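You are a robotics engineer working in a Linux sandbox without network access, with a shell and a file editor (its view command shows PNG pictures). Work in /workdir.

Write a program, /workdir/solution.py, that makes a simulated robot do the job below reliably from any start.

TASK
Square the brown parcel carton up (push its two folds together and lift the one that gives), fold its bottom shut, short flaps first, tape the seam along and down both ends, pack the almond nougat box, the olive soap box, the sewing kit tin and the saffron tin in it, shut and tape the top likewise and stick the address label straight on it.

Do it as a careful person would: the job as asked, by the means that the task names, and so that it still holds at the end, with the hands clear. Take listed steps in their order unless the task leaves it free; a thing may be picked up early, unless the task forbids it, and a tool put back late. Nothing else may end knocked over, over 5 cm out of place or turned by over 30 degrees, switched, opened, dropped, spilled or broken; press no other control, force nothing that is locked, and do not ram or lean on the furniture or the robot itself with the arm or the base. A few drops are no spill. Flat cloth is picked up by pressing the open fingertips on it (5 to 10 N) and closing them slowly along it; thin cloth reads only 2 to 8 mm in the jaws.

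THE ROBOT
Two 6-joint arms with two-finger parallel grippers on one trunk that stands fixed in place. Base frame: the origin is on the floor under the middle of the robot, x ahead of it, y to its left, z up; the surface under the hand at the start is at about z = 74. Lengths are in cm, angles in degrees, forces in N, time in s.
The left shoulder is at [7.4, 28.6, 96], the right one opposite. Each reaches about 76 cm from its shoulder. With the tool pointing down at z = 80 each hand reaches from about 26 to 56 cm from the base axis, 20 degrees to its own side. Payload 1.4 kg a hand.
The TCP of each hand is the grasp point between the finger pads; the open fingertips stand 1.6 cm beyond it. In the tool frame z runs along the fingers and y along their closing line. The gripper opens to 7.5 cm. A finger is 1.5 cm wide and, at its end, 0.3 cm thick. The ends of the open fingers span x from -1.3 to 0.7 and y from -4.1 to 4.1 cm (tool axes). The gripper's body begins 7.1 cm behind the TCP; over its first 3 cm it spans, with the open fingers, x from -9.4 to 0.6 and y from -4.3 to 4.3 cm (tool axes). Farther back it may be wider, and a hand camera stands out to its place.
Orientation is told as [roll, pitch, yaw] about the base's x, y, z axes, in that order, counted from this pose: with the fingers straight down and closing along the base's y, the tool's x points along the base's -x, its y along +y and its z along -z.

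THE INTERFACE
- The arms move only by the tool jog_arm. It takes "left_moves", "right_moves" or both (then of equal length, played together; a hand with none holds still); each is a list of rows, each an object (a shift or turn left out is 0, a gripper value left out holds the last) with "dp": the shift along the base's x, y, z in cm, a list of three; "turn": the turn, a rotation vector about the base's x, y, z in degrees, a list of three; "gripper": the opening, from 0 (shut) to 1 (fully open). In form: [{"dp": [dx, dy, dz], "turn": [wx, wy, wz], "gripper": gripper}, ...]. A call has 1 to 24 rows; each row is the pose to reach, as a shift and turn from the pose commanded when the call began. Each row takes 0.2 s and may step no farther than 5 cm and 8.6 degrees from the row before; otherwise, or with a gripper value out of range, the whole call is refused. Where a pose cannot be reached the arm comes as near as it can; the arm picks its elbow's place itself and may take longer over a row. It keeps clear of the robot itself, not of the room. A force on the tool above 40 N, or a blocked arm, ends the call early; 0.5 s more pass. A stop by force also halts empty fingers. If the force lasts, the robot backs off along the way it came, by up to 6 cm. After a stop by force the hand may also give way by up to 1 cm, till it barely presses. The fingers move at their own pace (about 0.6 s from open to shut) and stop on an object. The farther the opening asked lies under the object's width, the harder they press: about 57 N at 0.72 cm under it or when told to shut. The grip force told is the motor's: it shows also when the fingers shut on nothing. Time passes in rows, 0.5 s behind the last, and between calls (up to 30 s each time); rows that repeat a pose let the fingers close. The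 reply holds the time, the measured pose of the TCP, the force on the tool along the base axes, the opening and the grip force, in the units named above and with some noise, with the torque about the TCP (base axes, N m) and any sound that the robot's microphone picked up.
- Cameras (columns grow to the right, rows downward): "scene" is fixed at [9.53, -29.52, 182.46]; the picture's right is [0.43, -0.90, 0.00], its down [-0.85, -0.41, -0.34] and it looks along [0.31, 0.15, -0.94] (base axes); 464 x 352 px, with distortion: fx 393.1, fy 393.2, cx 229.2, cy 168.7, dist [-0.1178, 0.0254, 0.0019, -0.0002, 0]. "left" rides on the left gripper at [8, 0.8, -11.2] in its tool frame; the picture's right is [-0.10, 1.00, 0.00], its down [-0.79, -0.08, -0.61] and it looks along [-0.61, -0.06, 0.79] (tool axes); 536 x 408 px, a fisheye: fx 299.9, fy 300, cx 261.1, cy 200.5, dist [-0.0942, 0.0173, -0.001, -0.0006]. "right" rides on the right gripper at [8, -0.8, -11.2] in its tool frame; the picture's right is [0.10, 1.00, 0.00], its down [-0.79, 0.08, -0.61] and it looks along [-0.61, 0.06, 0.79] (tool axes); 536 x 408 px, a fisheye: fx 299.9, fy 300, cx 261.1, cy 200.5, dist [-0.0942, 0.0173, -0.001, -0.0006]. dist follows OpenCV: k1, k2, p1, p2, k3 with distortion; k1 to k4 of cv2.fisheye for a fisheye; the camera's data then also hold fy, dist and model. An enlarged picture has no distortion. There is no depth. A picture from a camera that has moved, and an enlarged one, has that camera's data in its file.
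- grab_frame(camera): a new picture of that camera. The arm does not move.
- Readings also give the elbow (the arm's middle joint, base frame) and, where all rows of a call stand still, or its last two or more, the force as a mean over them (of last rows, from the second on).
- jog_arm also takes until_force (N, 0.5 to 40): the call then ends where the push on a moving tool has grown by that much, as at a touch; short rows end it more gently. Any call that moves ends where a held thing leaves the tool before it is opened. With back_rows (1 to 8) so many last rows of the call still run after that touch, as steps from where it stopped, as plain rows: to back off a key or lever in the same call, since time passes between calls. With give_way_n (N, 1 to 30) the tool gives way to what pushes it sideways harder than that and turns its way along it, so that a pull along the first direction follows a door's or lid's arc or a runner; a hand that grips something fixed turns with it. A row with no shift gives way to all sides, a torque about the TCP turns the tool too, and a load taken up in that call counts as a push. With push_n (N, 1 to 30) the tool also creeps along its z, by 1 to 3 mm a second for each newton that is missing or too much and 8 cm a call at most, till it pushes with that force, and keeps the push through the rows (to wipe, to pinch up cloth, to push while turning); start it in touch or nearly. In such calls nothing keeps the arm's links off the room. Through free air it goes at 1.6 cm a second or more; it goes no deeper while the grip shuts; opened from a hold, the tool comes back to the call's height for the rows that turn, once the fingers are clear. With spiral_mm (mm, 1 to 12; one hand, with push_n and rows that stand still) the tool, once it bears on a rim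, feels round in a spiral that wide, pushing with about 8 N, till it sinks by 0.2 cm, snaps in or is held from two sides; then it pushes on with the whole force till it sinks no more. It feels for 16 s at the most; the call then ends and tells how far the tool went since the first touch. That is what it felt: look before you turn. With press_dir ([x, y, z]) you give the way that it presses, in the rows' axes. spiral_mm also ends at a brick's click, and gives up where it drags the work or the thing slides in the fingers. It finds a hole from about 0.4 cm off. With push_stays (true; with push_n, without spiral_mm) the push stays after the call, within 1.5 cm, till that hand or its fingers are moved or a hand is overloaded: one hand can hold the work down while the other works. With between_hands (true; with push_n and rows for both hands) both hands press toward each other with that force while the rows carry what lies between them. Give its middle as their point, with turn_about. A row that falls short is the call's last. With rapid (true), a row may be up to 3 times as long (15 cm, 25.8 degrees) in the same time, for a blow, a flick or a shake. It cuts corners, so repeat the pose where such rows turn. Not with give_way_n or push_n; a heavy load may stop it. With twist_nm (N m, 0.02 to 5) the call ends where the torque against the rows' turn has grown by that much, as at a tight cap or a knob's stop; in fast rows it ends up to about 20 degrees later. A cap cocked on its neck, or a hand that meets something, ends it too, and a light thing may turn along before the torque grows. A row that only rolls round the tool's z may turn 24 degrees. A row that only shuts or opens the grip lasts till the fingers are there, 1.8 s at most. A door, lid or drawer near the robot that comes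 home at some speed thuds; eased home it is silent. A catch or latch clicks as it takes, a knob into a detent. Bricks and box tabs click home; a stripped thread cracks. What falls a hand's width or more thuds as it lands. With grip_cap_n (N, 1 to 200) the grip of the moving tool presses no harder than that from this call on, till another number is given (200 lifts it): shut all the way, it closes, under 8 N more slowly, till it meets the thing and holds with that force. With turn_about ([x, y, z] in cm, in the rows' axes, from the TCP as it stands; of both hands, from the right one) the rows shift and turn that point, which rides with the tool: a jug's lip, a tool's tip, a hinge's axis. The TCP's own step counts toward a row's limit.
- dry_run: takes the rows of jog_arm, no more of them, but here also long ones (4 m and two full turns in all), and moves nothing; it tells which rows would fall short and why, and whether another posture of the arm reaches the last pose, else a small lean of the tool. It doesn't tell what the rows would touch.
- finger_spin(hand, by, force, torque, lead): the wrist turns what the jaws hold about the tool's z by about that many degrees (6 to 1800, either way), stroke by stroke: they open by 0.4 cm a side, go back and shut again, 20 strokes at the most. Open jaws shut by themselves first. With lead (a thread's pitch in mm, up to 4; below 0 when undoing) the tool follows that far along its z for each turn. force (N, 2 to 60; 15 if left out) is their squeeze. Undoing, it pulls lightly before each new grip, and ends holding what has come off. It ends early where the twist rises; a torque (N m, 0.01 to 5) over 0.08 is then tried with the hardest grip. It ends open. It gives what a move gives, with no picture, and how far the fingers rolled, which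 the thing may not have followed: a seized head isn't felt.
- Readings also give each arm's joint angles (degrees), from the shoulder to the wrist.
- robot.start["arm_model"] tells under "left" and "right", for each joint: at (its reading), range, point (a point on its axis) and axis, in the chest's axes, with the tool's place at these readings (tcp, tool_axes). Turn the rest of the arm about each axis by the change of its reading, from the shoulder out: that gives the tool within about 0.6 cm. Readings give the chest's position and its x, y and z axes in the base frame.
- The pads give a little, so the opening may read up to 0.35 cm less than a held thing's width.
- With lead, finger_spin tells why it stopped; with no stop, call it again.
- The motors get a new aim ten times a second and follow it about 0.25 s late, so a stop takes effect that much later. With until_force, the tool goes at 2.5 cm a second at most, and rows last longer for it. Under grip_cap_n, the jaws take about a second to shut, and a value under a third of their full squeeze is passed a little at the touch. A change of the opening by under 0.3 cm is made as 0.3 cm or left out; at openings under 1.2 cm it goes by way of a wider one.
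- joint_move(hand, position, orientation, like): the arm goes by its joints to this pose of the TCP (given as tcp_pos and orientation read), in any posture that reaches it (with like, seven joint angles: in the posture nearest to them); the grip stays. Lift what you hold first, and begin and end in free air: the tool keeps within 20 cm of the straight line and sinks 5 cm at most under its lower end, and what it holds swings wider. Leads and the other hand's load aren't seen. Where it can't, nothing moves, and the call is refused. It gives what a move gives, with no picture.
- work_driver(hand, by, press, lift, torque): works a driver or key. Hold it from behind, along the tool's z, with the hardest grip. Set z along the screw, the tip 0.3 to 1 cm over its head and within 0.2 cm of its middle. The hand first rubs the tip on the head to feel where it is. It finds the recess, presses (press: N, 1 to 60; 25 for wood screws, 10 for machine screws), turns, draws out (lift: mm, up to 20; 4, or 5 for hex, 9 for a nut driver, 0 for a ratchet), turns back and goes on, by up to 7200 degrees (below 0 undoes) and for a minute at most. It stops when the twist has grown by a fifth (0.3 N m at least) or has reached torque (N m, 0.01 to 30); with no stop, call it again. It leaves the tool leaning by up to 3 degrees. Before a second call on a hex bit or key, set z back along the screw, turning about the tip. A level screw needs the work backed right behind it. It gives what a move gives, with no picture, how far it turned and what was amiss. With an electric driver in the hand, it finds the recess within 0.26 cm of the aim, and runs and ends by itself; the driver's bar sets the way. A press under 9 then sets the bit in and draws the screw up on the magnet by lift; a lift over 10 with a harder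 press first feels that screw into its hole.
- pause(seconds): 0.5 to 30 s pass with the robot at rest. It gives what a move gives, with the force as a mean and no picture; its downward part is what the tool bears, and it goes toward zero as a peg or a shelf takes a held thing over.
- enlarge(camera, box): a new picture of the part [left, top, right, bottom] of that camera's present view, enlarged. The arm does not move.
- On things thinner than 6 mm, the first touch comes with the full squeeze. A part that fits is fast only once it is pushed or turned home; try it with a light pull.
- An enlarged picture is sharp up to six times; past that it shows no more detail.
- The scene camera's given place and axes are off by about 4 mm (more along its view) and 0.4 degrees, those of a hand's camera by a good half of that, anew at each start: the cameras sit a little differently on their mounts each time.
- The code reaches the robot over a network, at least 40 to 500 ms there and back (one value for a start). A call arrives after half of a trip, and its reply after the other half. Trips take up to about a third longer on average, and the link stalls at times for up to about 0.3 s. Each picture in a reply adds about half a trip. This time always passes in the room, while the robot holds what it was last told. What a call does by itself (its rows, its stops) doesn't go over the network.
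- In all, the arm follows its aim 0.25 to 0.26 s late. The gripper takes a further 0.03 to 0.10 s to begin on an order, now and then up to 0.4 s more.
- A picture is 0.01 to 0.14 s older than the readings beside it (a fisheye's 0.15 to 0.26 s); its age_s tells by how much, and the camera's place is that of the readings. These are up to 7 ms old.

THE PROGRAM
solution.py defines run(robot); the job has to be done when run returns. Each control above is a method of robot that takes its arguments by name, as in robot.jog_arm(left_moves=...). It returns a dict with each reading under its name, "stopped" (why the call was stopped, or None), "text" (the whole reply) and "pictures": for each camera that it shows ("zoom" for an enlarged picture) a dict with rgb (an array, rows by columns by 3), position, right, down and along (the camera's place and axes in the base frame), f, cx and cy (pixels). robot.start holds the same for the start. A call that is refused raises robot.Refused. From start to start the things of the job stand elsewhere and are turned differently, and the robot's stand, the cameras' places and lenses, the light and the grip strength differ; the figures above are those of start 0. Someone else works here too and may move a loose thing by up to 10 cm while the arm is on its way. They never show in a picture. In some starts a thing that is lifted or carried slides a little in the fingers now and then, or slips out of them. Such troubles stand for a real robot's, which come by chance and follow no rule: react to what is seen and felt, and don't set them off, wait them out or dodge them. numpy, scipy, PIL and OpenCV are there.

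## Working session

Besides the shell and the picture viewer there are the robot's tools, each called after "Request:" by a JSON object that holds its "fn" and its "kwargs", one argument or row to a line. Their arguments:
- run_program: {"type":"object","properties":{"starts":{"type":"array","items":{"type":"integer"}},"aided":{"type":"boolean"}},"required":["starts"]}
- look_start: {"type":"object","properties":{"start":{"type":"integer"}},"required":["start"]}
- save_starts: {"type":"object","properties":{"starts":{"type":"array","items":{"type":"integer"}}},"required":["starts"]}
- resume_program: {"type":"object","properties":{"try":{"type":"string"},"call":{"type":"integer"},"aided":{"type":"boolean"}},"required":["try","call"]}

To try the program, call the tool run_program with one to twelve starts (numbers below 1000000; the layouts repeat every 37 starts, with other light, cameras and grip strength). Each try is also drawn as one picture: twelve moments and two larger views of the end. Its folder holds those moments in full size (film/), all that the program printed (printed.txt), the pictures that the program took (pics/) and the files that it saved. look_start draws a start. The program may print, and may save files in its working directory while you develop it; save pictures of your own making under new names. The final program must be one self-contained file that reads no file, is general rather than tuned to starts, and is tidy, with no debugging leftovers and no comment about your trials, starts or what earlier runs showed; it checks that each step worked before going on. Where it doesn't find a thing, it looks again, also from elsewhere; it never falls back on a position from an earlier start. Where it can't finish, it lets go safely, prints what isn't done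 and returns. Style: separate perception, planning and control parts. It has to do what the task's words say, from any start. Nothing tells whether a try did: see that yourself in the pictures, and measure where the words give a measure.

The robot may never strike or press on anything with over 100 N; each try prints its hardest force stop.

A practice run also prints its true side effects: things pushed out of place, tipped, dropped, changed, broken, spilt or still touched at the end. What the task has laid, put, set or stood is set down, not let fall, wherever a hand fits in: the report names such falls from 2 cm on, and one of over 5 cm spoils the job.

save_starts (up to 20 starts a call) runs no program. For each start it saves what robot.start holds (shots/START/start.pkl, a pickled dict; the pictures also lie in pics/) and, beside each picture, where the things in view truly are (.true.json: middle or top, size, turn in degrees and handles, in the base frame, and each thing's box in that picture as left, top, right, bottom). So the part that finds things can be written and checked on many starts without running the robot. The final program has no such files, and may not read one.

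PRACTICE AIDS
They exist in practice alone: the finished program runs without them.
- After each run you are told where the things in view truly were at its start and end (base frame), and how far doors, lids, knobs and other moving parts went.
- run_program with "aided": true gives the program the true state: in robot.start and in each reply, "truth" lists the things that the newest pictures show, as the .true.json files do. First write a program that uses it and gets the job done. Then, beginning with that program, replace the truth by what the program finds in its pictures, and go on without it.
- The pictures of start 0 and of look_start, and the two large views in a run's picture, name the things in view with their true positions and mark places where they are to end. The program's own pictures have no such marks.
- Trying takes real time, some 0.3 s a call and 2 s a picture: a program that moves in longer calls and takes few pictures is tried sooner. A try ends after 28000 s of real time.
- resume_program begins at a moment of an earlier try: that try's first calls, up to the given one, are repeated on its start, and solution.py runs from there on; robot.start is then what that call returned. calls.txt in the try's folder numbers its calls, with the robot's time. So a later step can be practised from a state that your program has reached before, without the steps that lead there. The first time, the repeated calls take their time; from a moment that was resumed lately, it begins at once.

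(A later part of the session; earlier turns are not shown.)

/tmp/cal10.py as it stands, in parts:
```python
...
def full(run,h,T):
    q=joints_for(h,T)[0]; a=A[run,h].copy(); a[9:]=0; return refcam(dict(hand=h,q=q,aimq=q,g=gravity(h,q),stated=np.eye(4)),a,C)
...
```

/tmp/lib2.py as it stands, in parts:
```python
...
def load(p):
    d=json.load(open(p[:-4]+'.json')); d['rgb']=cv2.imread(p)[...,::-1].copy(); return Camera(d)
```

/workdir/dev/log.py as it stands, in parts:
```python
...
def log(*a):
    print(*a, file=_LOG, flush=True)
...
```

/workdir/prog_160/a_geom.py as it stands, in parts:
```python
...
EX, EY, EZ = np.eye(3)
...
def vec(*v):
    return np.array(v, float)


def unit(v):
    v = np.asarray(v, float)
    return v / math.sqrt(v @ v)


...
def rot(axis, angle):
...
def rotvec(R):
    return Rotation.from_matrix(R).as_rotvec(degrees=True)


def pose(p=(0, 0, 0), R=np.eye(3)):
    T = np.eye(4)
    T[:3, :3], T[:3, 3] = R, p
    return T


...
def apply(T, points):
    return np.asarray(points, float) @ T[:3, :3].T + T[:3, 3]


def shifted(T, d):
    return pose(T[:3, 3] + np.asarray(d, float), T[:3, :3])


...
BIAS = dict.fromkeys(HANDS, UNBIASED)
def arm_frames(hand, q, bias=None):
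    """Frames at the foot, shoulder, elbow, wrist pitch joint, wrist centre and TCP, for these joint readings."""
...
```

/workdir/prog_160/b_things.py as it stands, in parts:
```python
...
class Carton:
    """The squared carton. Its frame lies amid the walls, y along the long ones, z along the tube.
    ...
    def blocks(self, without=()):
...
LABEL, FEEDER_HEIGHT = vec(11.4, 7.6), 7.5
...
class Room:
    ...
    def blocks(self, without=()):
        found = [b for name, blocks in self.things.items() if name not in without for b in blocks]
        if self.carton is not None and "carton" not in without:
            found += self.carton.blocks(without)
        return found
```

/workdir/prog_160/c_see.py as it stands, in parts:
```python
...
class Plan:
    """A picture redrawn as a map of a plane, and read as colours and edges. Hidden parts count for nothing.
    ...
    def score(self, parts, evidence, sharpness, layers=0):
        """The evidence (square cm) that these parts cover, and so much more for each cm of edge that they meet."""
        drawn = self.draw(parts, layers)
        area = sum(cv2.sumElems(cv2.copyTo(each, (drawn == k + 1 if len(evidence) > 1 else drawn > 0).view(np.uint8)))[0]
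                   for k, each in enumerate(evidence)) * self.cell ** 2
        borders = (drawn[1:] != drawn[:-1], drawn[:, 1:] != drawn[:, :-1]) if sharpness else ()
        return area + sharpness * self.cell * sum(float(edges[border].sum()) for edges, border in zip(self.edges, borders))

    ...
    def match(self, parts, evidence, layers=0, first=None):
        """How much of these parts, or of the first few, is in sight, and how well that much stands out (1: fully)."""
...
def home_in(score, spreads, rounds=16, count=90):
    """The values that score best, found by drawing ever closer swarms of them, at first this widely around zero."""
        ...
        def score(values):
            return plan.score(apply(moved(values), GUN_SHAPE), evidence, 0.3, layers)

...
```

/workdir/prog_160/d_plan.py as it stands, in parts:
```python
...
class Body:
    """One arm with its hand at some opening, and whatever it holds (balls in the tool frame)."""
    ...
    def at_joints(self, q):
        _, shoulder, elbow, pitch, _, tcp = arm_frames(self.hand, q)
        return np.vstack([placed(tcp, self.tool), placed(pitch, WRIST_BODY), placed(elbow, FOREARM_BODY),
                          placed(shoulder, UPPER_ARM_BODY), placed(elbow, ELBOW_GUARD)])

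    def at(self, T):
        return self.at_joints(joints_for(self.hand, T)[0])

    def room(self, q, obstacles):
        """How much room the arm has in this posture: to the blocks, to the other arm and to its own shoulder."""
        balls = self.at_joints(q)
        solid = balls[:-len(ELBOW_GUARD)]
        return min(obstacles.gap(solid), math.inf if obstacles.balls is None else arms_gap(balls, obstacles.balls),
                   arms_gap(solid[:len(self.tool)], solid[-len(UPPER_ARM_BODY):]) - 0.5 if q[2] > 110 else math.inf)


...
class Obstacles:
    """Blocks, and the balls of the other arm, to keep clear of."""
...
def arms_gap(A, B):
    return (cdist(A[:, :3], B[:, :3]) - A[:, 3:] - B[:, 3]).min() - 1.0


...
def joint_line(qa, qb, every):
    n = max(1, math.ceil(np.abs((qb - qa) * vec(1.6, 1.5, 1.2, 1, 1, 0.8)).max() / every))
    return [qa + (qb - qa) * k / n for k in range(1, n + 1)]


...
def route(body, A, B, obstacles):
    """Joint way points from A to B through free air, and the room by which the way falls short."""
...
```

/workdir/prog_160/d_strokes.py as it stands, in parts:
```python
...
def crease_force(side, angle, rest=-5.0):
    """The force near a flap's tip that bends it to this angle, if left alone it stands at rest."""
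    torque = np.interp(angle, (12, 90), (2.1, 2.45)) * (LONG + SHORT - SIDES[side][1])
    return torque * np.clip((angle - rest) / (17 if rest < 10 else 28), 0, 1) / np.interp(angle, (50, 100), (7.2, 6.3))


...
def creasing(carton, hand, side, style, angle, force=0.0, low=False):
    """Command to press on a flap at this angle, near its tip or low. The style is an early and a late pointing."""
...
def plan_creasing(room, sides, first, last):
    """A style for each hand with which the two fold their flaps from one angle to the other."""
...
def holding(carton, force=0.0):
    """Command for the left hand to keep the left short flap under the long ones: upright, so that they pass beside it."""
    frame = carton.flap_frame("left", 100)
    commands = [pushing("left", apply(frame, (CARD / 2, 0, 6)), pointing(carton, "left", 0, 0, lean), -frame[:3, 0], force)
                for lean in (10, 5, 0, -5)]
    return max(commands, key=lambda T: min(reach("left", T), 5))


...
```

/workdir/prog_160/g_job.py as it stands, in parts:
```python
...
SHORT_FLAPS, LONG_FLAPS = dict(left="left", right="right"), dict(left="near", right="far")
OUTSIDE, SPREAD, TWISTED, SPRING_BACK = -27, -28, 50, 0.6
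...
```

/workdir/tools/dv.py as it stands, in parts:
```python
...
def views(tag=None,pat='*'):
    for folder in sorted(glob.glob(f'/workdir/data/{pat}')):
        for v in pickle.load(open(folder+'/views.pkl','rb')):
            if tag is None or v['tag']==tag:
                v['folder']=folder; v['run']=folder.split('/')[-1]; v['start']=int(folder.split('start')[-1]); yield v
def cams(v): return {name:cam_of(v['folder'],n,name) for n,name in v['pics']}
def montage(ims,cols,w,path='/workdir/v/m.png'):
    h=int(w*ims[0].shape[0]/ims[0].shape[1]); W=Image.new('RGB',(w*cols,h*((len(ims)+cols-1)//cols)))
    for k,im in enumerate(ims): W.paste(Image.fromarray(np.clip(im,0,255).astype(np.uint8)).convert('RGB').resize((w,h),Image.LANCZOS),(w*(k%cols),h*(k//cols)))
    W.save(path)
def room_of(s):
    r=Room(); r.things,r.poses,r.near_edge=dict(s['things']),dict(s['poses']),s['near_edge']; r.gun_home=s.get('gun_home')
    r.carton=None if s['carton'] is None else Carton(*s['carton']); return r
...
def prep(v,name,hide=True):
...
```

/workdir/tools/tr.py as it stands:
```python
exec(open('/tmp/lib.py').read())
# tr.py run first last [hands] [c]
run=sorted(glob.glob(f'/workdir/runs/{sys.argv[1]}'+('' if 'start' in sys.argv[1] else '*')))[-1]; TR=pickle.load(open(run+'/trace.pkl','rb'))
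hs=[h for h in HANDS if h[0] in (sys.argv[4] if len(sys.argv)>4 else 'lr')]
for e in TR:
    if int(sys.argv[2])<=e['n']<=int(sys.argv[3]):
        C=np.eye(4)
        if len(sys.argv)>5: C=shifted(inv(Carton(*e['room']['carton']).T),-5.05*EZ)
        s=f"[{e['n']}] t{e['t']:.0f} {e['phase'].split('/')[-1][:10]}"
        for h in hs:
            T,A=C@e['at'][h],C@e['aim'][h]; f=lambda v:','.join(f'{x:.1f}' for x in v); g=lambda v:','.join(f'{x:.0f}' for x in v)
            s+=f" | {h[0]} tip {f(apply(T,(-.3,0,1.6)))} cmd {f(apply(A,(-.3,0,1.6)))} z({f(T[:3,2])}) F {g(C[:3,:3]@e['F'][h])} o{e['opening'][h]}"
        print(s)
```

```bash
cd /workdir; export OMP_NUM_THREADS=1 OPENBLAS_NUM_THREADS=1; cat > /tmp/t230.py <<'E'
exec(open('/workdir/tools/dv.py').read())
S=pickle.load(open('/workdir/runs/160_start230/snaps.pkl','rb'))[9]
BIAS.update(S['bias']); room=room_of(S['room'])
room.carton=Carton((42.8,-4.5,-58.9,90),dict(left=27,right=27,near=0,far=0),90)
C=room.carton
st=plan_creasing(room,SHORT_FLAPS,OUTSIDE+27,140); print(st)
def bending(h,a,rest=30): return creasing(C,h,SHORT_FLAPS[h],st[h],a,crease_force(SHORT_FLAPS[h],a,rest))
R=shifted(bending('right',70,95),3*EZ); L=holding(C,7); L0=bending('left',110)
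print('R',R[:3,3].round(1),R[:3,2].round(2),R[:3,0].round(2)); print('L',L[:3,3].round(1),L[:3,2].round(2),L[:3,0].round(2)); print('L0',L0[:3,3].round(1),L0[:3,2].round(2))
bl,br=Body('left'),Body('right')
print('gap',arms_gap(bl.at(L),br.at(R)),arms_gap(bl.at(L0),br.at(R)))
C.upper.update(left=110,right=95)
for name,LL in (('holding',L),('bending',L0)):
    ob=Obstacles(room.blocks(),bl.at(LL))
    nodes,lack=route(br,R,S['rests']['right'],ob); print(name,'lack',lack,len(nodes))
    for qa,qb in zip(nodes,nodes[1:]):
        for q in joint_line(qa,qb,6.5): print('  ',arm_frames('right',q)[-1][:3,3].round(1),round(arms_gap(bl.at(LL),br.at_joints(q)),1),round(br.room(q,ob),1))
E
python3 /tmp/t230.py | head -50; for s in 223 234 249; do python3 tools/tr.py 160_start$s 290 380 | grep -B3 -A1 'fold_top ' | head -7 | cut -c1-200; echo; done
```

```text
{'left': (80, 40, 22, 20, 25, 35), 'right': (0, 0, 45, 0, 0, 35)}
R [37.6 -7.6 91.8] [ 0.52  0.32 -0.79] [-0.68 -0.41 -0.61]
L [47.  -0.7 82.4] [-0.06  0.03 -1.  ] [ 0.85  0.52 -0.03]
L0 [48.   1.4 81.3] [-0.14 -0.5  -0.85]
gap -0.5712313895988544 5.492180130754055
holding lack 0.0 3
   [39.  -9.9 94.9] -0.1 -0.1
   [ 40.  -12.4  97.9] 1.8 1.8
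   [ 40.6 -15.1 100.9] 5.1 5.1
   [ 40.6 -17.9 103.9] 8.4 5.9
   [ 40.2 -20.7 106.7] 11.6 5.9
   [ 39.3 -23.4 109.4] 14.8 5.9
   [ 38. -26. 112.] 18.2 5.9
   [ 37.8 -28.1 111.6] 20.2 5.9
   [ 37.4 -30.2 111.1] 22.0 5.9
   [ 36.9 -32.2 110.7] 23.4 5.9
   [ 36.2 -34.1 110.3] 24.8 5.9
   [ 35.4 -35.9 109.9] 26.2 5.9
   [ 34.5 -37.7 109.6] 27.7 5.9
   [ 33.5 -39.4 109.2] 29.2 5.9
   [ 32.4 -40.9 108.8] 30.6 5.9
   [ 31.2 -42.4 108.5] 32.1 5.9
   [ 29.9 -43.7 108.2] 33.2 5.9
   [ 28.6 -45.  107.9] 32.8 5.9
   [ 27.2 -46.1 107.5] 32.4 5.9
   [ 25.7 -47.  107.3] 32.0 5.9
   [ 24.2 -47.9 107. ] 31.6 5.9
   [ 22.7 -48.6 106.7] 31.2 5.9
   [ 21.1 -49.2 106.5] 30.8 5.9
   [ 19.6 -49.7 106.2] 30.5 5.9
   [ 18. -50. 106.] 30.1 5.9
bending lack 0.0 3
   [39.  -9.9 94.9] 7.2 5.2
   [ 40.  -12.4  97.9] 10.0 4.1
   [ 40.6 -15.1 100.9] 13.3 5.9
   [ 40.6 -17.9 103.9] 17.0 5.9
   [ 40.2 -20.7 106.7] 20.8 5.9
   [ 39.3 -23.4 109.4] 24.7 5.9
   [ 38. -26. 112.] 28.7 5.9
   [ 37.8 -28.1 111.6] 30.1 5.9
   [ 37.4 -30.2 111.1] 31.6 5.9
   [ 36.9 -32.2 110.7] 33.3 5.9
   [ 36.2 -34.1 110.3] 34.9 5.9
   [ 35.4 -35.9 109.9] 36.6 5.9
   [ 34.5 -37.7 109.6] 38.3 5.9
   [ 33.5 -39.4 109.2] 39.4 5.9
   [ 32.4 -40.9 108.8] 39.0 5.9
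   [ 31.2 -42.4 108.5] 38.6 5.9
   [ 29.9 -43.7 108.2] 38.2 5.9
   [ 28.6 -45.  107.9] 37.8 5.9
[311] t884 bend | l tip 46.6,3.8,82.0 cmd 47.1,4.9,80.6 z(-0.2,-0.4,-0.9) F 3,-3,4 o0.0 | r tip 36.2,-3.6,81.8 cmd 34.1,-5.6,80.1 z(0.3,0.2,-0.9) F -1,-0,3 o0.0
[312] t886 bend | l tip 46.6,3.8,82.0 cmd 47.1,4.9,80.6 z(-0.2,-0.4,-0.9) F 2,-2,5 o0.0 | r tip 33.8,-5.3,78.8 cmd 31.6,-7.3,78.1 z(0.1,0.1,-1.0) F 5,3,0 o0.0
[314] t900 let_go | l tip 46.5,3.8,82.0 cmd 47.1,4.9,80.6 z(-0.3,-0.4,-0.9) F 2,-2,4 o0.0 | r tip 37.9,-2.5,90.3 cmd 37.9,-2.5,90.7 z(0.5,0.4,-0.8) F -0,-0,-1 o0.0
[315] t902 fold_top | l tip 45.9,3.9,81.9 cmd 45.7,4.3,81.4 z(-0.2,-0.1,-1.0) F 2,-2,3 o0.0 | r tip 37.9,-2.5,90.3 cmd 37.9,-2.5,90.7 z(0.5,0.4,-0.8) F 0,-0,-1 o0.0
[317] t910 travel | l tip 45.8,3.9,81.9 cmd 45.7,4.3,81.4 z(-0.2,-0.1,-1.0) F -1,0,1 o0.0 | r tip 18.7,-50.9,104.6 cmd 18.6,-50.9,104.8 z(0.3,-0.4,-0.9) F 1,1,-2 o0.0
--
[324] t932 twist | l tip 45.2,4.5,81.9 cmd 45.7,4.3,81.4 z(-0.2,-0.1,-1.0) F 1,-0,2 o0.0 | r tip 40.0,-9.4,88.5 cmd 39.9,-8.9,88.7 z(0.9,0.3,-0.4) F 1,1,-0 o0.25


[315] t983 bend | l tip 45.6,3.0,82.2 cmd 45.9,4.5,80.6 z(-0.2,-0.4,-0.9) F 2,-2,4 o0.0 | r tip 35.5,-4.5,81.3 cmd 33.5,-6.5,80.2 z(0.3,0.2,-0.9) F 0,1,4 o0.0
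[316] t986 bend | l tip 45.6,3.0,82.2 cmd 45.9,4.5,80.6 z(-0.2,-0.4,-0.9) F 2,-2,3 o0.0 | r tip 33.1,-6.5,78.3 cmd 31.1,-8.4,78.2 z(0.1,0.1,-1.0) F 1,1,1 o0.0
[318] t1000 let_go | l tip 45.6,3.0,82.2 cmd 45.9,4.5,80.6 z(-0.2,-0.4,-0.9) F -0,-2,3 o0.0 | r tip 36.9,-3.4,89.8 cmd 37.2,-3.4,90.7 z(0.5,0.4,-0.8) F -0,-1,-1 o0.0
[319] t1002 fold_top | l tip 45.0,3.2,82.3 cmd 44.7,3.8,81.5 z(-0.2,-0.1,-1.0) F -2,0,2 o0.0 | r tip 36.9,-3.4,89.8 cmd 37.2,-3.4,90.7 z(0.5,0.4,-0.8) F -1,0,-0 o0.0
[321] t1011 travel | l tip 45.0,3.2,82.3 cmd 44.7,3.8,81.5 z(-0.2,-0.1,-1.0) F -3,2,2 o0.0 | r tip 18.6,-50.7,104.3 cmd 18.6,-50.9,104.8 z(0.3,-0.4,-0.9) F 0,-2,3 o0.0
--
[328] t1036 twist | l tip 45.7,2.5,83.2 cmd 44.7,3.8,81.5 z(-0.1,-0.1,-1.0) F -1,-0,5 o0.0 | r tip 39.4,-10.4,87.9 cmd 39.3,-9.8,88.7 z(0.8,0.3,-0.4) F 3,2,-1 o0.27
```

```bash
cd /workdir; export OMP_NUM_THREADS=1 OPENBLAS_NUM_THREADS=1; sed -n '/    def play/,/    def park/p' prog/e_control.py; cat > /tmp/lab.py <<'E'
exec(open('/workdir/tools/dv.py').read())
ims=[]
for run in ('160_start232','160_start235','160_start249','145_start59','147_start9','148_start23','149_start17','144_start66'):
    v=list(views('held_label',run))[-1]; near=v['args'][0]; name=v['pics'][0][1]
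    cam=cams(v)[name]; M=v['result']
    im=np.ascontiguousarray(cam.rgb if hasattr(cam,'rgb') else None).astype(np.uint8)
    print(run,v['pics'],im.shape,rotvec(M[:3,:3]).round(1), v['at']['left'][:3,2].round(2), v['at']['left'][:3,1].round(2))
    ims.append(im)
montage(ims,4,400)
E
python3 /tmp/lab.py
```

```text
    def play(self, rows, grip=None, **options):
        """Send rows of poses, as many for each hand. Returns None, or why the arms stopped short."""
        for first in range(0, len(next(iter(rows.values()))), 24):
            moves = {}
            for hand, poses in rows.items():
                A, *read = (as_read(hand, T) for T in (self.aim[hand], *poses[first:first + 24]))
                jaws = {"gripper": grip[hand] / 7.5} if grip and hand in grip else {}
                moves[hand + "_moves"] = [dict(dp=(T - A)[:3, 3].tolist(), turn=rotvec((T @ inv(A))[:3, :3]).tolist(), **jaws)
                                          for T in read]
            reply = self.call("jog_arm", **moves, **options)
            stop = reply["stopped"] or next((key for key in reply if "out of reach" in key), None)
            for hand, poses in rows.items():
                self.aim[hand] = self.bearing(hand, self.at(hand)) if stop else poses[first:first + 24][-1]
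            if stop:
                return stop
        return None

    def move(self, ways, step=3.0, turn=6.0, hold=1, grip=None, **options):
        """Go through way points, a list for each hand, on straight lines and in step with each other."""
        rows = {hand: [] for hand in ways}
        last = {hand: self.aim[hand] for hand in ways}
        for k in range(max(len(way) for way in ways.values())):
            goal = {hand: within_reach(hand, way[min(k, len(way) - 1)]) for hand, way in ways.items()}
            count = max(1, *(math.ceil(max(d / step, a / turn) - 1e-6) for d, a in
                             (apart(last[hand], goal[hand]) for hand in ways)))
            for hand in ways:
                rows[hand] += [blend(last[hand], goal[hand], (i + 1) / count) for i in range(count)]
            last = goal
        return self.play({hand: rows[hand] + [last[hand]] * hold for hand in ways}, grip, **options)

    def grip(self, hand, opening, force=200, hold=2):
        self.move({hand: [self.aim[hand]]}, hold=hold, grip={hand: opening}, grip_cap_n=force)

    def holds(self, hand, width):
        """Whether the jaws stand as they would on a thing this wide."""
        return max(width - 0.45, width / 2) < self.opening(hand) < width + 0.45

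    def carrying(self, hand, balls=None, weight=None):
        """Note the shape and the weight (N, and where it acts) of what a hand has taken up, or that it is empty."""
        self.held[hand], self.weight[hand] = balls, weight

    def park(self, *hands):
160_start232 [(525, 'zoom')] (354, 464, 3) [ 0.   0.  12.7] [ 0.89 -0.3  -0.35] [ 0.17 -0.49  0.85]
160_start235 [(474, 'zoom')] (354, 464, 3) [0.  0.  9.9] [ 0.91 -0.22 -0.36] [ 0.22 -0.48  0.85]
160_start249 [(435, 'zoom'), (438, 'right')] (354, 464, 3) [0.  0.  8.7] [ 0.76 -0.48 -0.44] [ 0.18 -0.49  0.85]
145_start59 [(521, 'zoom')] (354, 464, 3) [ 0.   0.  -4.8] [ 0.72 -0.54 -0.43] [ 0.13 -0.5   0.85]
147_start9 [(469, 'zoom')] (354, 464, 3) [ 0.   0.  15.5] [ 0.89 -0.3  -0.35] [ 0.17 -0.49  0.85]
148_start23 [(427, 'zoom')] (354, 464, 3) [ 0.   0.  12.3] [ 0.89 -0.29 -0.34] [ 0.17 -0.49  0.86]
149_start17 [(477, 'zoom')] (354, 464, 3) [  0.    0.  -12.4] [ 0.87 -0.41 -0.28] [-0.06 -0.64  0.76]
144_start66 [(449, 'zoom')] (354, 464, 3) [0.  0.  9.4] [ 0.73 -0.52 -0.44] [ 0.15 -0.51  0.85]
```

View /workdir/v/m.png

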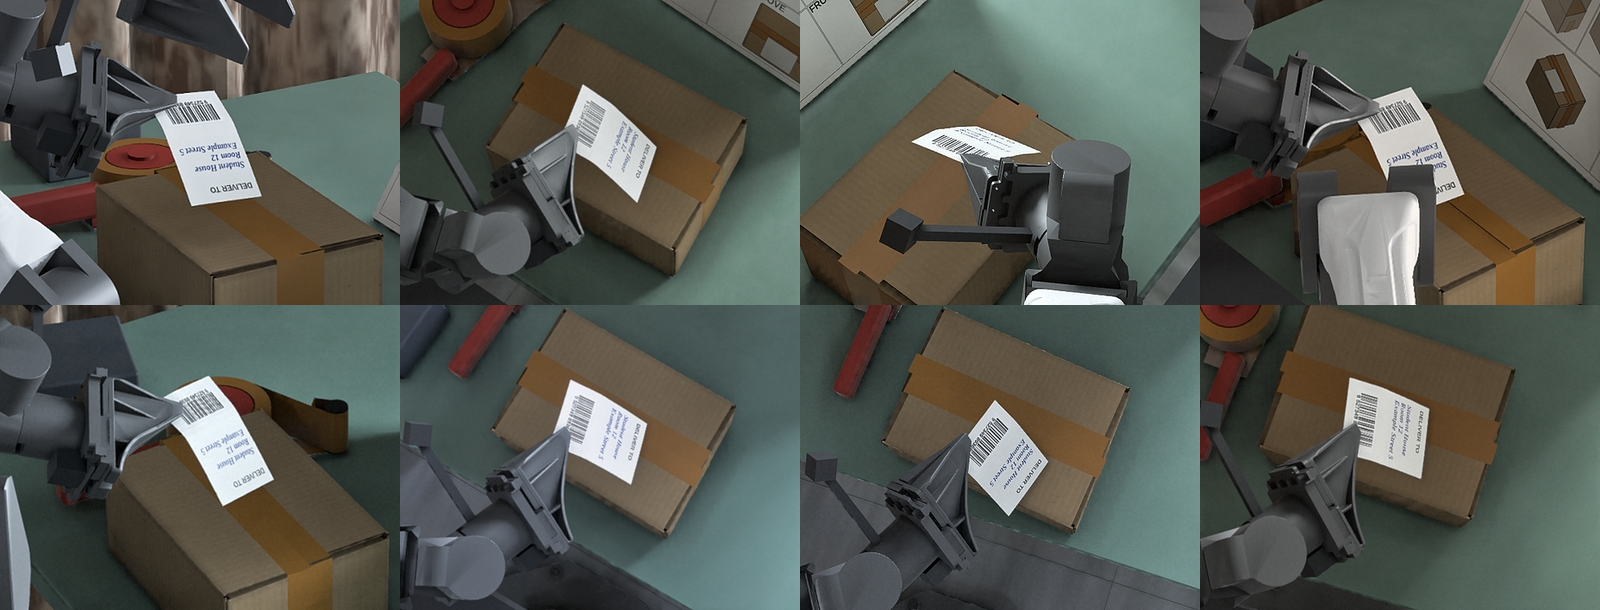

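```bash
cd /workdir; sed -n '/^class Plan/,/^def /p' prog/c_see.py; sed -n '/^def home_in/,/^def /p' prog/*.py; sed -n '/^def rectangle/,/^def /p' prog/*.py; grep -n '^LABEL\|LABEL =\|LABEL,' prog/b_things.py; ls data | grep -c start
```

```text
class Plan:
    """A picture redrawn as a map of a plane, and read as colours and edges. Hidden parts count for nothing.

    The map reaches so far to each side of the frame's origin; its rows run along x, its columns along y."""

    def __init__(self, camera, frame, half, cell):
        self.into, self.cell, self.low = inv(frame), cell, -np.broadcast_to(half, 2)
        self.eye = camera.T[:3, 3]
        grid = np.meshgrid(*(np.arange(low, -low, cell) for low in self.low), [0], indexing="ij")
        self.points = apply(frame, np.concatenate(grid, -1))
        uv = camera.project(self.points).astype(np.float32)
        pixels = np.linalg.norm(np.diff(camera.project(apply(frame, cell * np.array([EX, 0 * EX, EY]))), axis=0), axis=1).min()
        source = cv2.GaussianBlur(camera.rgb.astype(np.float32), (0, 0), np.clip(0.4 * pixels, 0.6, 3))
        rgb = cv2.remap(source, uv, None, cv2.INTER_LINEAR, borderMode=cv2.BORDER_REPLICATE)
        self.seen = cv2.remap(1 - camera.hidden, uv, None, cv2.INTER_NEAREST) > 0
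        self.light = rgb.mean(axis=-1)
        self.tints = tints = tint(rgb) - camera.grey
        self.sure = (self.seen * np.clip((self.light - 8) / 18, 0, 1)).astype(np.float32)
        nearness = np.float32([-40 * np.min([((tints - shade) ** 2).sum(axis=-1) for shade in shades], axis=0)
                               for shades in PALETTE.values()])
        shares = np.exp(nearness - nearness.max(axis=0))
        self.colours = dict(zip(PALETTE, shares / shares.sum(axis=0)))
        layers = np.dstack([np.log(self.light + 12), tints * self.sure[..., None]])
        self.edges = [((np.tanh(np.linalg.norm(np.diff(layers, axis=axis), axis=-1) / 0.07) - 0.35) * seen).astype(np.float32)
                      for axis, seen in enumerate((self.seen[1:], self.seen[:, 1:]))]

    def evidence(self, **worth):
        """For each cell, how well it suits a thing to which colours are worth so much; others are worth -1."""
        return self.sure * sum(worth.get(name, -1.0) * share for name, share in self.colours.items())

    def cells(self, points):
        eye = apply(self.into, self.eye)
        rays = apply(self.into, points) - eye
        return (eye[:2] + rays[..., :2] / np.maximum(-rays[..., 2:] / eye[2], 0.05) - self.low) / self.cell

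    def draw(self, parts, layers=0):
        """A map of the numbers, from 1 on, of these convex parts. Within a layer, nearer and higher ones lie on top."""
        drawn, middles = np.zeros(self.light.shape, np.uint8), parts.mean(axis=1)
        corners = np.round(16 * self.cells(parts)[..., ::-1]).astype(np.int32)
        for k in np.argsort(100 * layers + (self.into[2, 2] > 0.999) * middles[:, 2] - np.linalg.norm(middles - self.eye, axis=1)):
            cv2.fillConvexPoly(drawn, cv2.convexHull(corners[k]), int(k) + 1, shift=4)
        return drawn

    def score(self, parts, evidence, sharpness, layers=0):
        """The evidence (square cm) that these parts cover, and so much more for each cm of edge that they meet."""
        drawn = self.draw(parts, layers)
        area = sum(cv2.sumElems(cv2.copyTo(each, (drawn == k + 1 if len(evidence) > 1 else drawn > 0).view(np.uint8)))[0]
                   for k, each in enumerate(evidence)) * self.cell ** 2
        borders = (drawn[1:] != drawn[:-1], drawn[:, 1:] != drawn[:, :-1]) if sharpness else ()
        return area + sharpness * self.cell * sum(float(edges[border].sum()) for edges, border in zip(self.edges, borders))

    def best_shift(self, parts, evidence, cost):
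        """The shift of these parts that best sets evidence off from its surroundings, at this cost a cm, and its score."""
        inside, rim = (self.draw(parts) > 0).astype(np.uint8), max(2, round(1.2 / self.cell))
        around = cv2.dilate(inside, np.ones((3, 3)), iterations=rim)
        left, top, width, height = cv2.boundingRect(around)
        if not width:
            return np.zeros(2), -np.inf
        stamp = (1.6 * inside - 0.6 * around)[top:top + height, left:left + width] * self.cell ** 2
        scores = cv2.filter2D(evidence - 0.5 * ~self.seen + 0.5, -1, stamp, anchor=(width // 2, height // 2),
                              borderType=cv2.BORDER_CONSTANT)
        shifts = (self.points - self.points[top + height // 2, left + width // 2])[..., :2]
        scores = scores - cost * np.linalg.norm(shifts, axis=-1)
        best = np.unravel_index(np.argmax(scores), scores.shape)
        return shifts[best], scores[best]

    def match(self, parts, evidence, layers=0, first=None):
        """How much of these parts, or of the first few, is in sight, and how well that much stands out (1: fully)."""
        drawn = self.draw(parts, layers)
        inside = ((drawn > 0) & (drawn <= (first or len(parts)))).astype(np.uint8)
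        rim = cv2.dilate(inside, np.ones((3, 3)), iterations=round(1.2 / self.cell)) - inside
        inner, outer = (np.vdot(evidence, mask) / max(np.vdot(self.sure, mask), 1) for mask in (inside, rim))
        return np.vdot(self.sure, inside) / max(inside.sum(), 1), (inner - outer) / 2


def climb(score, values, steps, rounds):
def home_in(score, spreads, rounds=16, count=90):
    """The values that score best, found by drawing ever closer swarms of them, at first this widely around zero."""
    dice, middle, root = np.random.default_rng(0), np.zeros(len(spreads)), np.diag(spreads)
    for _ in range(rounds):
        swarm = middle + dice.standard_normal((count, len(middle))) @ root.T
        best = swarm[np.argsort([-score(values) for values in swarm])[:count // 6]]
        root = np.linalg.cholesky(0.35 * root @ root.T + 0.65 * (best - middle).T @ (best - middle) / len(best))
        middle = best.mean(axis=0)
    return middle


def locate(plan, shape, values, turns, evidence, cost):
def rectangle(width, length, z=0.0):
    return np.column_stack([CORNERS * (width / 2, length / 2), np.full(4, z)])


def box_faces(width, length, height):
102:LABEL, FEEDER_HEIGHT = vec(11.4, 7.6), 7.5
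102
```

```bash
cd /workdir; export OMP_NUM_THREADS=1 OPENBLAS_NUM_THREADS=1; sed -n 40,60p tools/dv.py; cat > /tmp/lab2.py <<'E'
exec(open('/workdir/tools/dv.py').read())
import re,sys,time
def strip(bend):
    lengths=np.r_[1.5,np.full(4,(LABEL[0]-1.5)/4)]
    slopes=np.radians(bend*vec(0,0.33,0.75,0.95,1.0))
    spine=np.vstack([[0,0,0],np.cumsum(lengths[:,None]*np.column_stack([np.cos(slopes),0*slopes,-np.sin(slopes)]),0)])-1.5*EX
    side=LABEL[1]/2*EY
    return np.stack([spine[:-1]-side,spine[1:]-side,spine[1:]+side,spine[:-1]+side],1)
def fit(camera,near,normal):
    plan = Plan(camera, pose(near[:3, 3] - 2 * EZ), 14, 0.12)
    evidence, pinch = plan.evidence(grey=1.0, blue=0.5), apply(near, (1.5 - LABEL[0] / 2, 0, 0))
    def frame(values):
        n=unit(normal+near[:3,:2]@np.radians(values[3:5]))
        ax=np.cross(EZ,n)
        return pose(pinch+(*values[:2],0), rot(unit(ax),math.degrees(math.asin(np.linalg.norm(ax))))@rot(EZ,values[2])@near[:3,:3])
    def shape(values): return apply(frame(values),strip(15+values[5]))
    spreads=vec(1.5,1.5,8,6,6,15)
    values=home_in(lambda values: plan.score(shape(values), [evidence], 0.3) - 0.5 * np.sum((values / spreads) ** 2), spreads, 14)
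    return values,plan.match(shape(values),evidence),shape(values)
if __name__=='__main__':
  ims=[];rows=[]
  V=[v for v in views('held_label') if v['result'] is not None and int(v['run'][:3])>=134]
  for v in V[int(sys.argv[1])::2]:
    run=v['run']; txt=open(f'/workdir/runs/{run}/log.txt').read()
    m=re.findall(r'stuck_label \[.*?\] (-?\d+)(?: true \[.*?\] (-?\d+) tilt 0)?',txt)
    if not m: continue
    err=float(m[-1][1] or m[-1][0]); old=rotvec(v['result'][:3,:3])[2]
    BIAS.update(v['before']['bias'])
    name=v['pics'][-1][1]; cam=prep(v,name)
    n=v['at']['left'][:3,1]; n=n*np.sign(n[2])
    val,mt,sh=fit(cam,v['args'][0],n)
    print(run,name,f'old {old:5.1f} ideal {old+err:5.1f} new {val[2]:5.1f}  olderr {err:4.0f} newerr {old+err-val[2]:5.1f}',val.round(1),np.round(mt,2),flush=True)
E
python3 /tmp/lab2.py 0 > /tmp/l0.txt 2>&1 & python3 /tmp/lab2.py 1 > /tmp/l1.txt 2>&1; wait; cat /tmp/l0.txt /tmp/l1.txt | sort
```

```text
    if hide:
        for h in HANDS: cam.hide(limbs(h,v['at'][h],v['opening'][h])[:3 if h==name else 9])
        cam.hide(TRUNK)
    return cam
def overlay(cam,faces,col=(0,255,255),im=None):
    im=(255*(cam.rgb/255.)**0.7*(1-0.5*cam.hidden[...,None])).astype(np.uint8) if im is None else im
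    for f in faces:
        P=np.vstack([np.linspace(a,b,8) for a,b in zip(f,np.roll(f,-1,0))]); cv2.polylines(im,[cv2.convexHull(np.round(cam.project(P)*16).astype(np.int32))],True,col,1,cv2.LINE_AA,4)
    return im
def label(im,s): cv2.putText(im,s,(4,22),0,0.7,(255,255,0),2); return im
def rect(T,sx,sy,z=0): return apply(T,np.c_[CORNERS*(sx/2,sy/2),np.full(4,z)])
def eye(v,k=-1,hide=True):
    """k-th picture of a record made by the real Eyes, prepared as they did"""
    n,name=v['pics'][k]; cam=cam_of(v['folder'],n,name); key='scene' if name=='zoom' else name
    tp=f"/workdir/runs/{v['run']}/trace.pkl"
    if os.path.exists(tp):
        if tp not in _G: _G[tp]=pickle.load(open(tp,'rb'))
        e=[e for e in _G[tp] if e['n']<=n]
        if e and n!=v['n']: v=dict(v,at=e[-1]['at'],opening=e[-1]['opening'])
    b=v['before']; G=b['greys']; cam.grey=G[key] if key in G else grey_of(cam)
    BIAS.update(b.get('bias',dict.fromkeys(HANDS,UNBIASED)))
                ~~~~~~~~~~~^^^^^^^^
    BIAS.update(v['before']['bias'])
  File "/tmp/lab2.py", line 28, in <module>
138_start35 zoom old   1.3 ideal   1.3 new   1.0  olderr   -0 newerr   0.2 [-0.5  0.3  1.   0.3  0.2  0.1] [0.89 0.8 ]
142_start1 zoom old   1.9 ideal   0.9 new   2.2  olderr   -1 newerr  -1.4 [-0.  -0.9  2.2  1.5  2.1  0.2] [0.95 0.76]
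142_start8 zoom old   1.6 ideal   1.6 new   3.4  olderr    0 newerr  -1.8 [ 0.8  0.1  3.4  1.4  0.1 -2. ] [0.84 0.79]
143_start29 zoom old   1.3 ideal   1.3 new   1.8  olderr    0 newerr  -0.5 [ 0.2 -0.   1.8  1.4 -0.1 -1.3] [0.82 0.74]
144_start47 zoom old   5.0 ideal   3.0 new   3.2  olderr   -2 newerr  -0.2 [ 1.   0.1  3.2 -2.  -0.5  2.5] [0.86 0.77]
145_start49 zoom old  -0.6 ideal  -0.6 new  -0.8  olderr   -0 newerr   0.2 [ 1.  -0.1 -0.8  0.4  0.1 -0.9] [0.88 0.77]
147_start9 zoom old  15.5 ideal  16.5 new  20.1  olderr    1 newerr  -3.5 [ 1.6  0.4 20.1 -7.5  8.6  3.2] [0.9 0.8]
148_start23 zoom old  12.3 ideal  10.3 new  13.3  olderr   -2 newerr  -3.0 [ 1.6  0.3 13.3 -0.3  7.4 -2.3] [0.88 0.78]
148_start27 zoom old   4.8 ideal   1.8 new   3.5  olderr   -3 newerr  -1.7 [ 1.4  0.   3.5  5.6  0.3 -7. ] [0.86 0.77]
148_start33 zoom old   5.9 ideal   5.9 new   5.2  olderr    0 newerr   0.8 [ 2.2  0.6  5.2 -0.9 -0.2 -3.8] [0.89 0.74]
148_start6 zoom old   5.5 ideal   3.5 new   4.1  olderr   -2 newerr  -0.6 [ 1.5  0.3  4.1  0.1  0.6 -2. ] [0.87 0.78]
149_start17 zoom old -12.4 ideal -13.4 new -12.8  olderr   -1 newerr  -0.6 [  0.1  -1.8 -12.8   1.2   0.9  -1.3] [0.88 0.73]
149_start19 zoom old   2.1 ideal   2.1 new   1.6  olderr   -0 newerr   0.5 [-0.8  0.3  1.6  0.5  0.8  1.5] [0.87 0.72]
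149_start21 zoom old   4.9 ideal   3.9 new   4.3  olderr   -1 newerr  -0.5 [ 1.3  0.4  4.3  1.6  0.1 -0.2] [0.84 0.79]
149_start68 zoom old   2.1 ideal   2.1 new   3.3  olderr    0 newerr  -1.2 [ 1.8 -0.6  3.3  1.1 -0.2 -0.8] [0.92 0.8 ]
153_start24 zoom old   1.0 ideal   1.0 new   0.7  olderr   -0 newerr   0.3 [0.3 0.6 0.7 1.4 0.  1. ] [0.83 0.79]
153_start30 zoom old   1.7 ideal   2.7 new   2.9  olderr    1 newerr  -0.2 [ 1.1 -0.   2.9  1.5 -0.8 -1.9] [0.87 0.75]
153_start7 zoom old   2.0 ideal   2.0 new   2.6  olderr   -0 newerr  -0.6 [ 1.6  0.3  2.6  1.3 -0.5 -0.6] [0.88 0.75]
160_start225 zoom old   5.6 ideal   2.6 new   6.2  olderr   -3 newerr  -3.6 [ 2.8 -0.5  6.2  0.3  7.8 -1. ] [0.96 0.78]
160_start234 zoom old   1.6 ideal   1.6 new  -0.8  olderr   -0 newerr   2.3 [ 0.9  0.7 -0.8 -4.4  1.4 -1.4] [0.9  0.53]
160_start238 zoom old  -0.0 ideal  -0.0 new  -0.3  olderr    0 newerr   0.3 [ 1.3  0.1 -0.3  1.1 -0.4 -5.3] [0.84 0.76]
160_start249 right old   8.7 ideal   3.7 new   1.6  olderr   -5 newerr   2.1 [ 2.2  1.3  1.6  1.4 -4.3 -1.8] [0.82 0.66]
160_start255 zoom old   6.1 ideal   6.1 new   5.1  olderr    0 newerr   1.0 [ 0.9 -0.4  5.1 -0.3 -0.4 -4.1] [0.88 0.82]
KeyError: 'bias'
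Traceback (most recent call last):
```

```bash
cd /workdir; export OMP_NUM_THREADS=1 OPENBLAS_NUM_THREADS=1; sed -i "s/BIAS.update(v\['before'\]\['bias'\])/BIAS.update(v['before'].get('bias',{}))/; s/cam=prep(v,name)/cam=eye(v) if 'bias' in v['before'] else prep(v,name)/" /tmp/lab2.py; python3 /tmp/lab2.py 0 > /tmp/l0.txt 2>&1 & python3 /tmp/lab2.py 1 > /tmp/l1.txt 2>&1; wait; cat /tmp/l0.txt /tmp/l1.txt | sort | cut -c1-140
```

```text
134_start44 zoom old   9.7 ideal   8.7 new   9.5  olderr   -1 newerr  -0.8 [ 2.2  1.3  9.5  3.7 -2.2  2.3] [0.87 0.75]
138_start35 zoom old   1.3 ideal   1.3 new   1.1  olderr   -0 newerr   0.2 [ 0.1  0.1  1.1  1.  -0.1 -0.3] [0.89 0.8 ]
138_start54 zoom old   2.6 ideal   2.6 new   2.2  olderr   -0 newerr   0.4 [ 1.1 -0.1  2.2  0.9 -0.9 -3.8] [0.84 0.76]
142_start1 zoom old   1.9 ideal   0.9 new   1.9  olderr   -1 newerr  -1.1 [-0.  -0.8  1.9  1.7  1.  -0.4] [0.94 0.76]
142_start52 zoom old   5.4 ideal   7.4 new   7.9  olderr    2 newerr  -0.5 [-0.2  0.   7.9  0.8 -0.4  0.1] [0.83 0.73]
142_start8 zoom old   1.6 ideal   1.6 new   3.0  olderr    0 newerr  -1.3 [ 1.  -0.1  3.   1.2 -0.3 -1.7] [0.87 0.79]
143_start11 zoom old   3.9 ideal   2.9 new   3.8  olderr   -1 newerr  -0.9 [ 0.6 -0.4  3.8  1.4  0.1 -1.6] [0.85 0.78]
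143_start29 zoom old   1.3 ideal   1.3 new   1.5  olderr    0 newerr  -0.2 [ 0.6 -0.3  1.5  1.3 -0.4 -1.6] [0.86 0.74]
143_start36 zoom old   1.3 ideal   1.3 new   3.0  olderr    0 newerr  -1.7 [ 0.9 -0.7  3.   0.3  0.  -0. ] [0.9  0.79]
144_start47 zoom old   5.0 ideal   3.0 new   2.5  olderr   -2 newerr   0.5 [ 0.8 -0.9  2.5 -1.7 -0.   1.3] [0.9  0.78]
144_start66 zoom old   9.4 ideal   9.4 new  10.1  olderr    0 newerr  -0.6 [ 1.1  0.4 10.1  1.2 -1.  -0.6] [0.84 0.78]
145_start49 zoom old  -0.6 ideal  -0.6 new  -0.8  olderr   -0 newerr   0.1 [ 0.7 -0.3 -0.8  0.2  0.1 -0.7] [0.89 0.77]
145_start59 zoom old  -4.8 ideal   2.2 new   3.3  olderr    7 newerr  -1.1 [ 0.9 -0.3  3.3 -3.2 -0.   3.1] [0.66 0.73]
147_start9 zoom old  15.5 ideal  16.5 new  20.0  olderr    1 newerr  -3.5 [ 1.9  1.  20.  -6.3  8.6  3.1] [0.9 0.8]
148_start16 zoom old   3.9 ideal   6.9 new   4.6  olderr    3 newerr   2.3 [ 1.  -0.6  4.6  0.9  0.3 -4.7] [0.87 0.76]
148_start23 zoom old  12.3 ideal  10.3 new  13.3  olderr   -2 newerr  -3.0 [ 1.6  0.9 13.3 -1.   6.8 -1.3] [0.87 0.78]
148_start26 zoom old   1.8 ideal   1.8 new   1.5  olderr   -0 newerr   0.3 [ 0.6  0.   1.5  0.5 -0.2 -0.4] [0.86 0.75]
148_start27 zoom old   4.8 ideal   1.8 new   3.4  olderr   -3 newerr  -1.6 [ 1.1  0.1  3.4  5.1 -0.  -6.3] [0.83 0.76]
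148_start32 zoom old   4.7 ideal   5.7 new   5.0  olderr    1 newerr   0.7 [ 0.5 -0.2  5.   1.   0.1 -3.3] [0.86 0.78]
148_start33 zoom old   5.9 ideal   5.9 new   4.7  olderr    0 newerr   1.3 [ 0.7 -0.4  4.7 -0.3  0.5 -3.9] [0.87 0.76]
148_start34 zoom old   6.5 ideal   3.5 new   3.9  olderr   -3 newerr  -0.5 [ 0.6  0.4  3.9 -0.   0.2 -2.5] [0.8  0.67]
148_start6 zoom old   5.5 ideal   3.5 new   4.0  olderr   -2 newerr  -0.5 [ 1.3 -0.   4.  -0.3  0.4 -1.9] [0.88 0.78]
149_start14 zoom old   1.4 ideal   1.4 new   1.3  olderr   -0 newerr   0.1 [ 0.   0.3  1.3  0.6  0.1 -1.3] [0.86 0.74]
149_start17 zoom old -12.4 ideal -13.4 new -13.2  olderr   -1 newerr  -0.2 [  0.4  -1.6 -13.2   1.2   0.5  -1.2] [0.88 0.73]
149_start18 zoom old   5.4 ideal   4.4 new   4.6  olderr   -1 newerr  -0.2 [ 0.7 -0.   4.6  1.4 -0.7 -6.3] [0.8  0.76]
149_start19 zoom old   2.1 ideal   2.1 new   1.6  olderr   -0 newerr   0.4 [-0.5 -0.2  1.6  0.7  0.5  0.9] [0.9  0.72]
149_start2 zoom old   7.8 ideal   5.8 new   3.9  olderr   -2 newerr   1.9 [ 0.7 -0.1  3.9  4.   0.  -4.4] [0.83 0.75]
149_start21 zoom old   4.9 ideal   3.9 new   4.2  olderr   -1 newerr  -0.4 [ 1.  -0.3  4.2  1.5  0.3 -0.4] [0.85 0.8 ]
149_start5 zoom old   2.2 ideal   1.2 new   1.3  olderr   -1 newerr  -0.1 [ 0.4  0.   1.3  1.6 -0.6  0.5] [0.89 0.76]
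149_start68 zoom old   2.1 ideal   2.1 new   3.3  olderr    0 newerr  -1.1 [ 0.8 -0.4  3.3  1.3  0.5 -0.7] [0.86 0.81]
153_start0 zoom old   1.5 ideal   1.5 new   1.2  olderr   -0 newerr   0.3 [ 0.5 -0.4  1.2  0.2 -0.3 -3. ] [0.88 0.77]
153_start24 zoom old   1.0 ideal   1.0 new   0.8  olderr   -0 newerr   0.2 [-0.6 -0.5  0.8  0.9  0.6  1.4] [0.91 0.79]
153_start25 zoom old   3.4 ideal   3.4 new   3.3  olderr   -0 newerr   0.1 [ 0.9  0.3  3.3  0.7 -1.  -3.5] [0.85 0.75]
153_start30 zoom old   1.7 ideal   2.7 new   3.2  olderr    1 newerr  -0.5 [ 0.9 -0.   3.2  1.9 -0.5 -2.2] [0.86 0.76]
153_start41 zoom old   6.1 ideal   5.1 new   2.9  olderr   -1 newerr   2.2 [ 0.2 -0.6  2.9 -1.5 -0.4  1.2] [0.92 0.71]
153_start7 zoom old   2.0 ideal   2.0 new   3.1  olderr   -0 newerr  -1.1 [ 0.9 -0.2  3.1  0.9  0.2 -0.1] [0.87 0.76]
160_start223 zoom old   0.8 ideal   0.8 new   0.6  olderr   -0 newerr   0.2 [-0.1 -0.4  0.6  0.9 -0.5 -0.8] [0.93 0.78]
160_start225 zoom old   5.6 ideal   2.6 new   6.3  olderr   -3 newerr  -3.8 [ 1.8 -0.1  6.3 -0.5  8.4 -0. ] [0.91 0.78]
160_start232 zoom old  12.7 ideal   6.7 new   5.8  olderr   -6 newerr   0.9 [ 0.8 -0.8  5.8 -2.2 -0.8  4.5] [0.89 0.69]
160_start234 zoom old   1.6 ideal   1.6 new  -1.8  olderr   -0 newerr   3.3 [ 1.1  0.5 -1.8 -4.9  1.2 -2.6] [0.91 0.53]
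160_start235 zoom old   9.9 ideal   3.9 new   8.9  olderr   -6 newerr  -5.0 [ 1.6  0.2  8.9 -1.2  8.7 -0. ] [0.89 0.79]
160_start238 zoom old  -0.0 ideal  -0.0 new  -0.6  olderr    0 newerr   0.5 [ 0.7 -0.4 -0.6  3.8 -0.1 -8.6] [0.87 0.75]
160_start242 zoom old   1.0 ideal   0.0 new   0.9  olderr   -1 newerr  -0.8 [-0.2 -0.3  0.9  0.5  0.1 -0.1] [0.9  0.75]
160_start249 right old   8.7 ideal   3.7 new   3.7  olderr   -5 newerr  -0.1 [ 1.5 -0.1  3.7 -2.3 -0.8  2.8] [0.86 0.7 ]
160_start250 zoom old   1.7 ideal  -0.3 new   1.4  olderr   -2 newerr  -1.6 [ 0.6 -0.3  1.4  0.   0.2 -0.4] [0.9  0.76]
160_start255 zoom old   6.1 ideal   6.1 new   4.8  olderr    0 newerr   1.3 [ 0.8 -0.1  4.8 -0.8 -0.6 -3.8] [0.86 0.82]
160_start256 zoom old   2.5 ideal   0.5 new   0.5  olderr   -2 newerr   0.0 [ 0.3 -0.3  0.5  0.6  1.  -5.8] [0.84 0.79]
```

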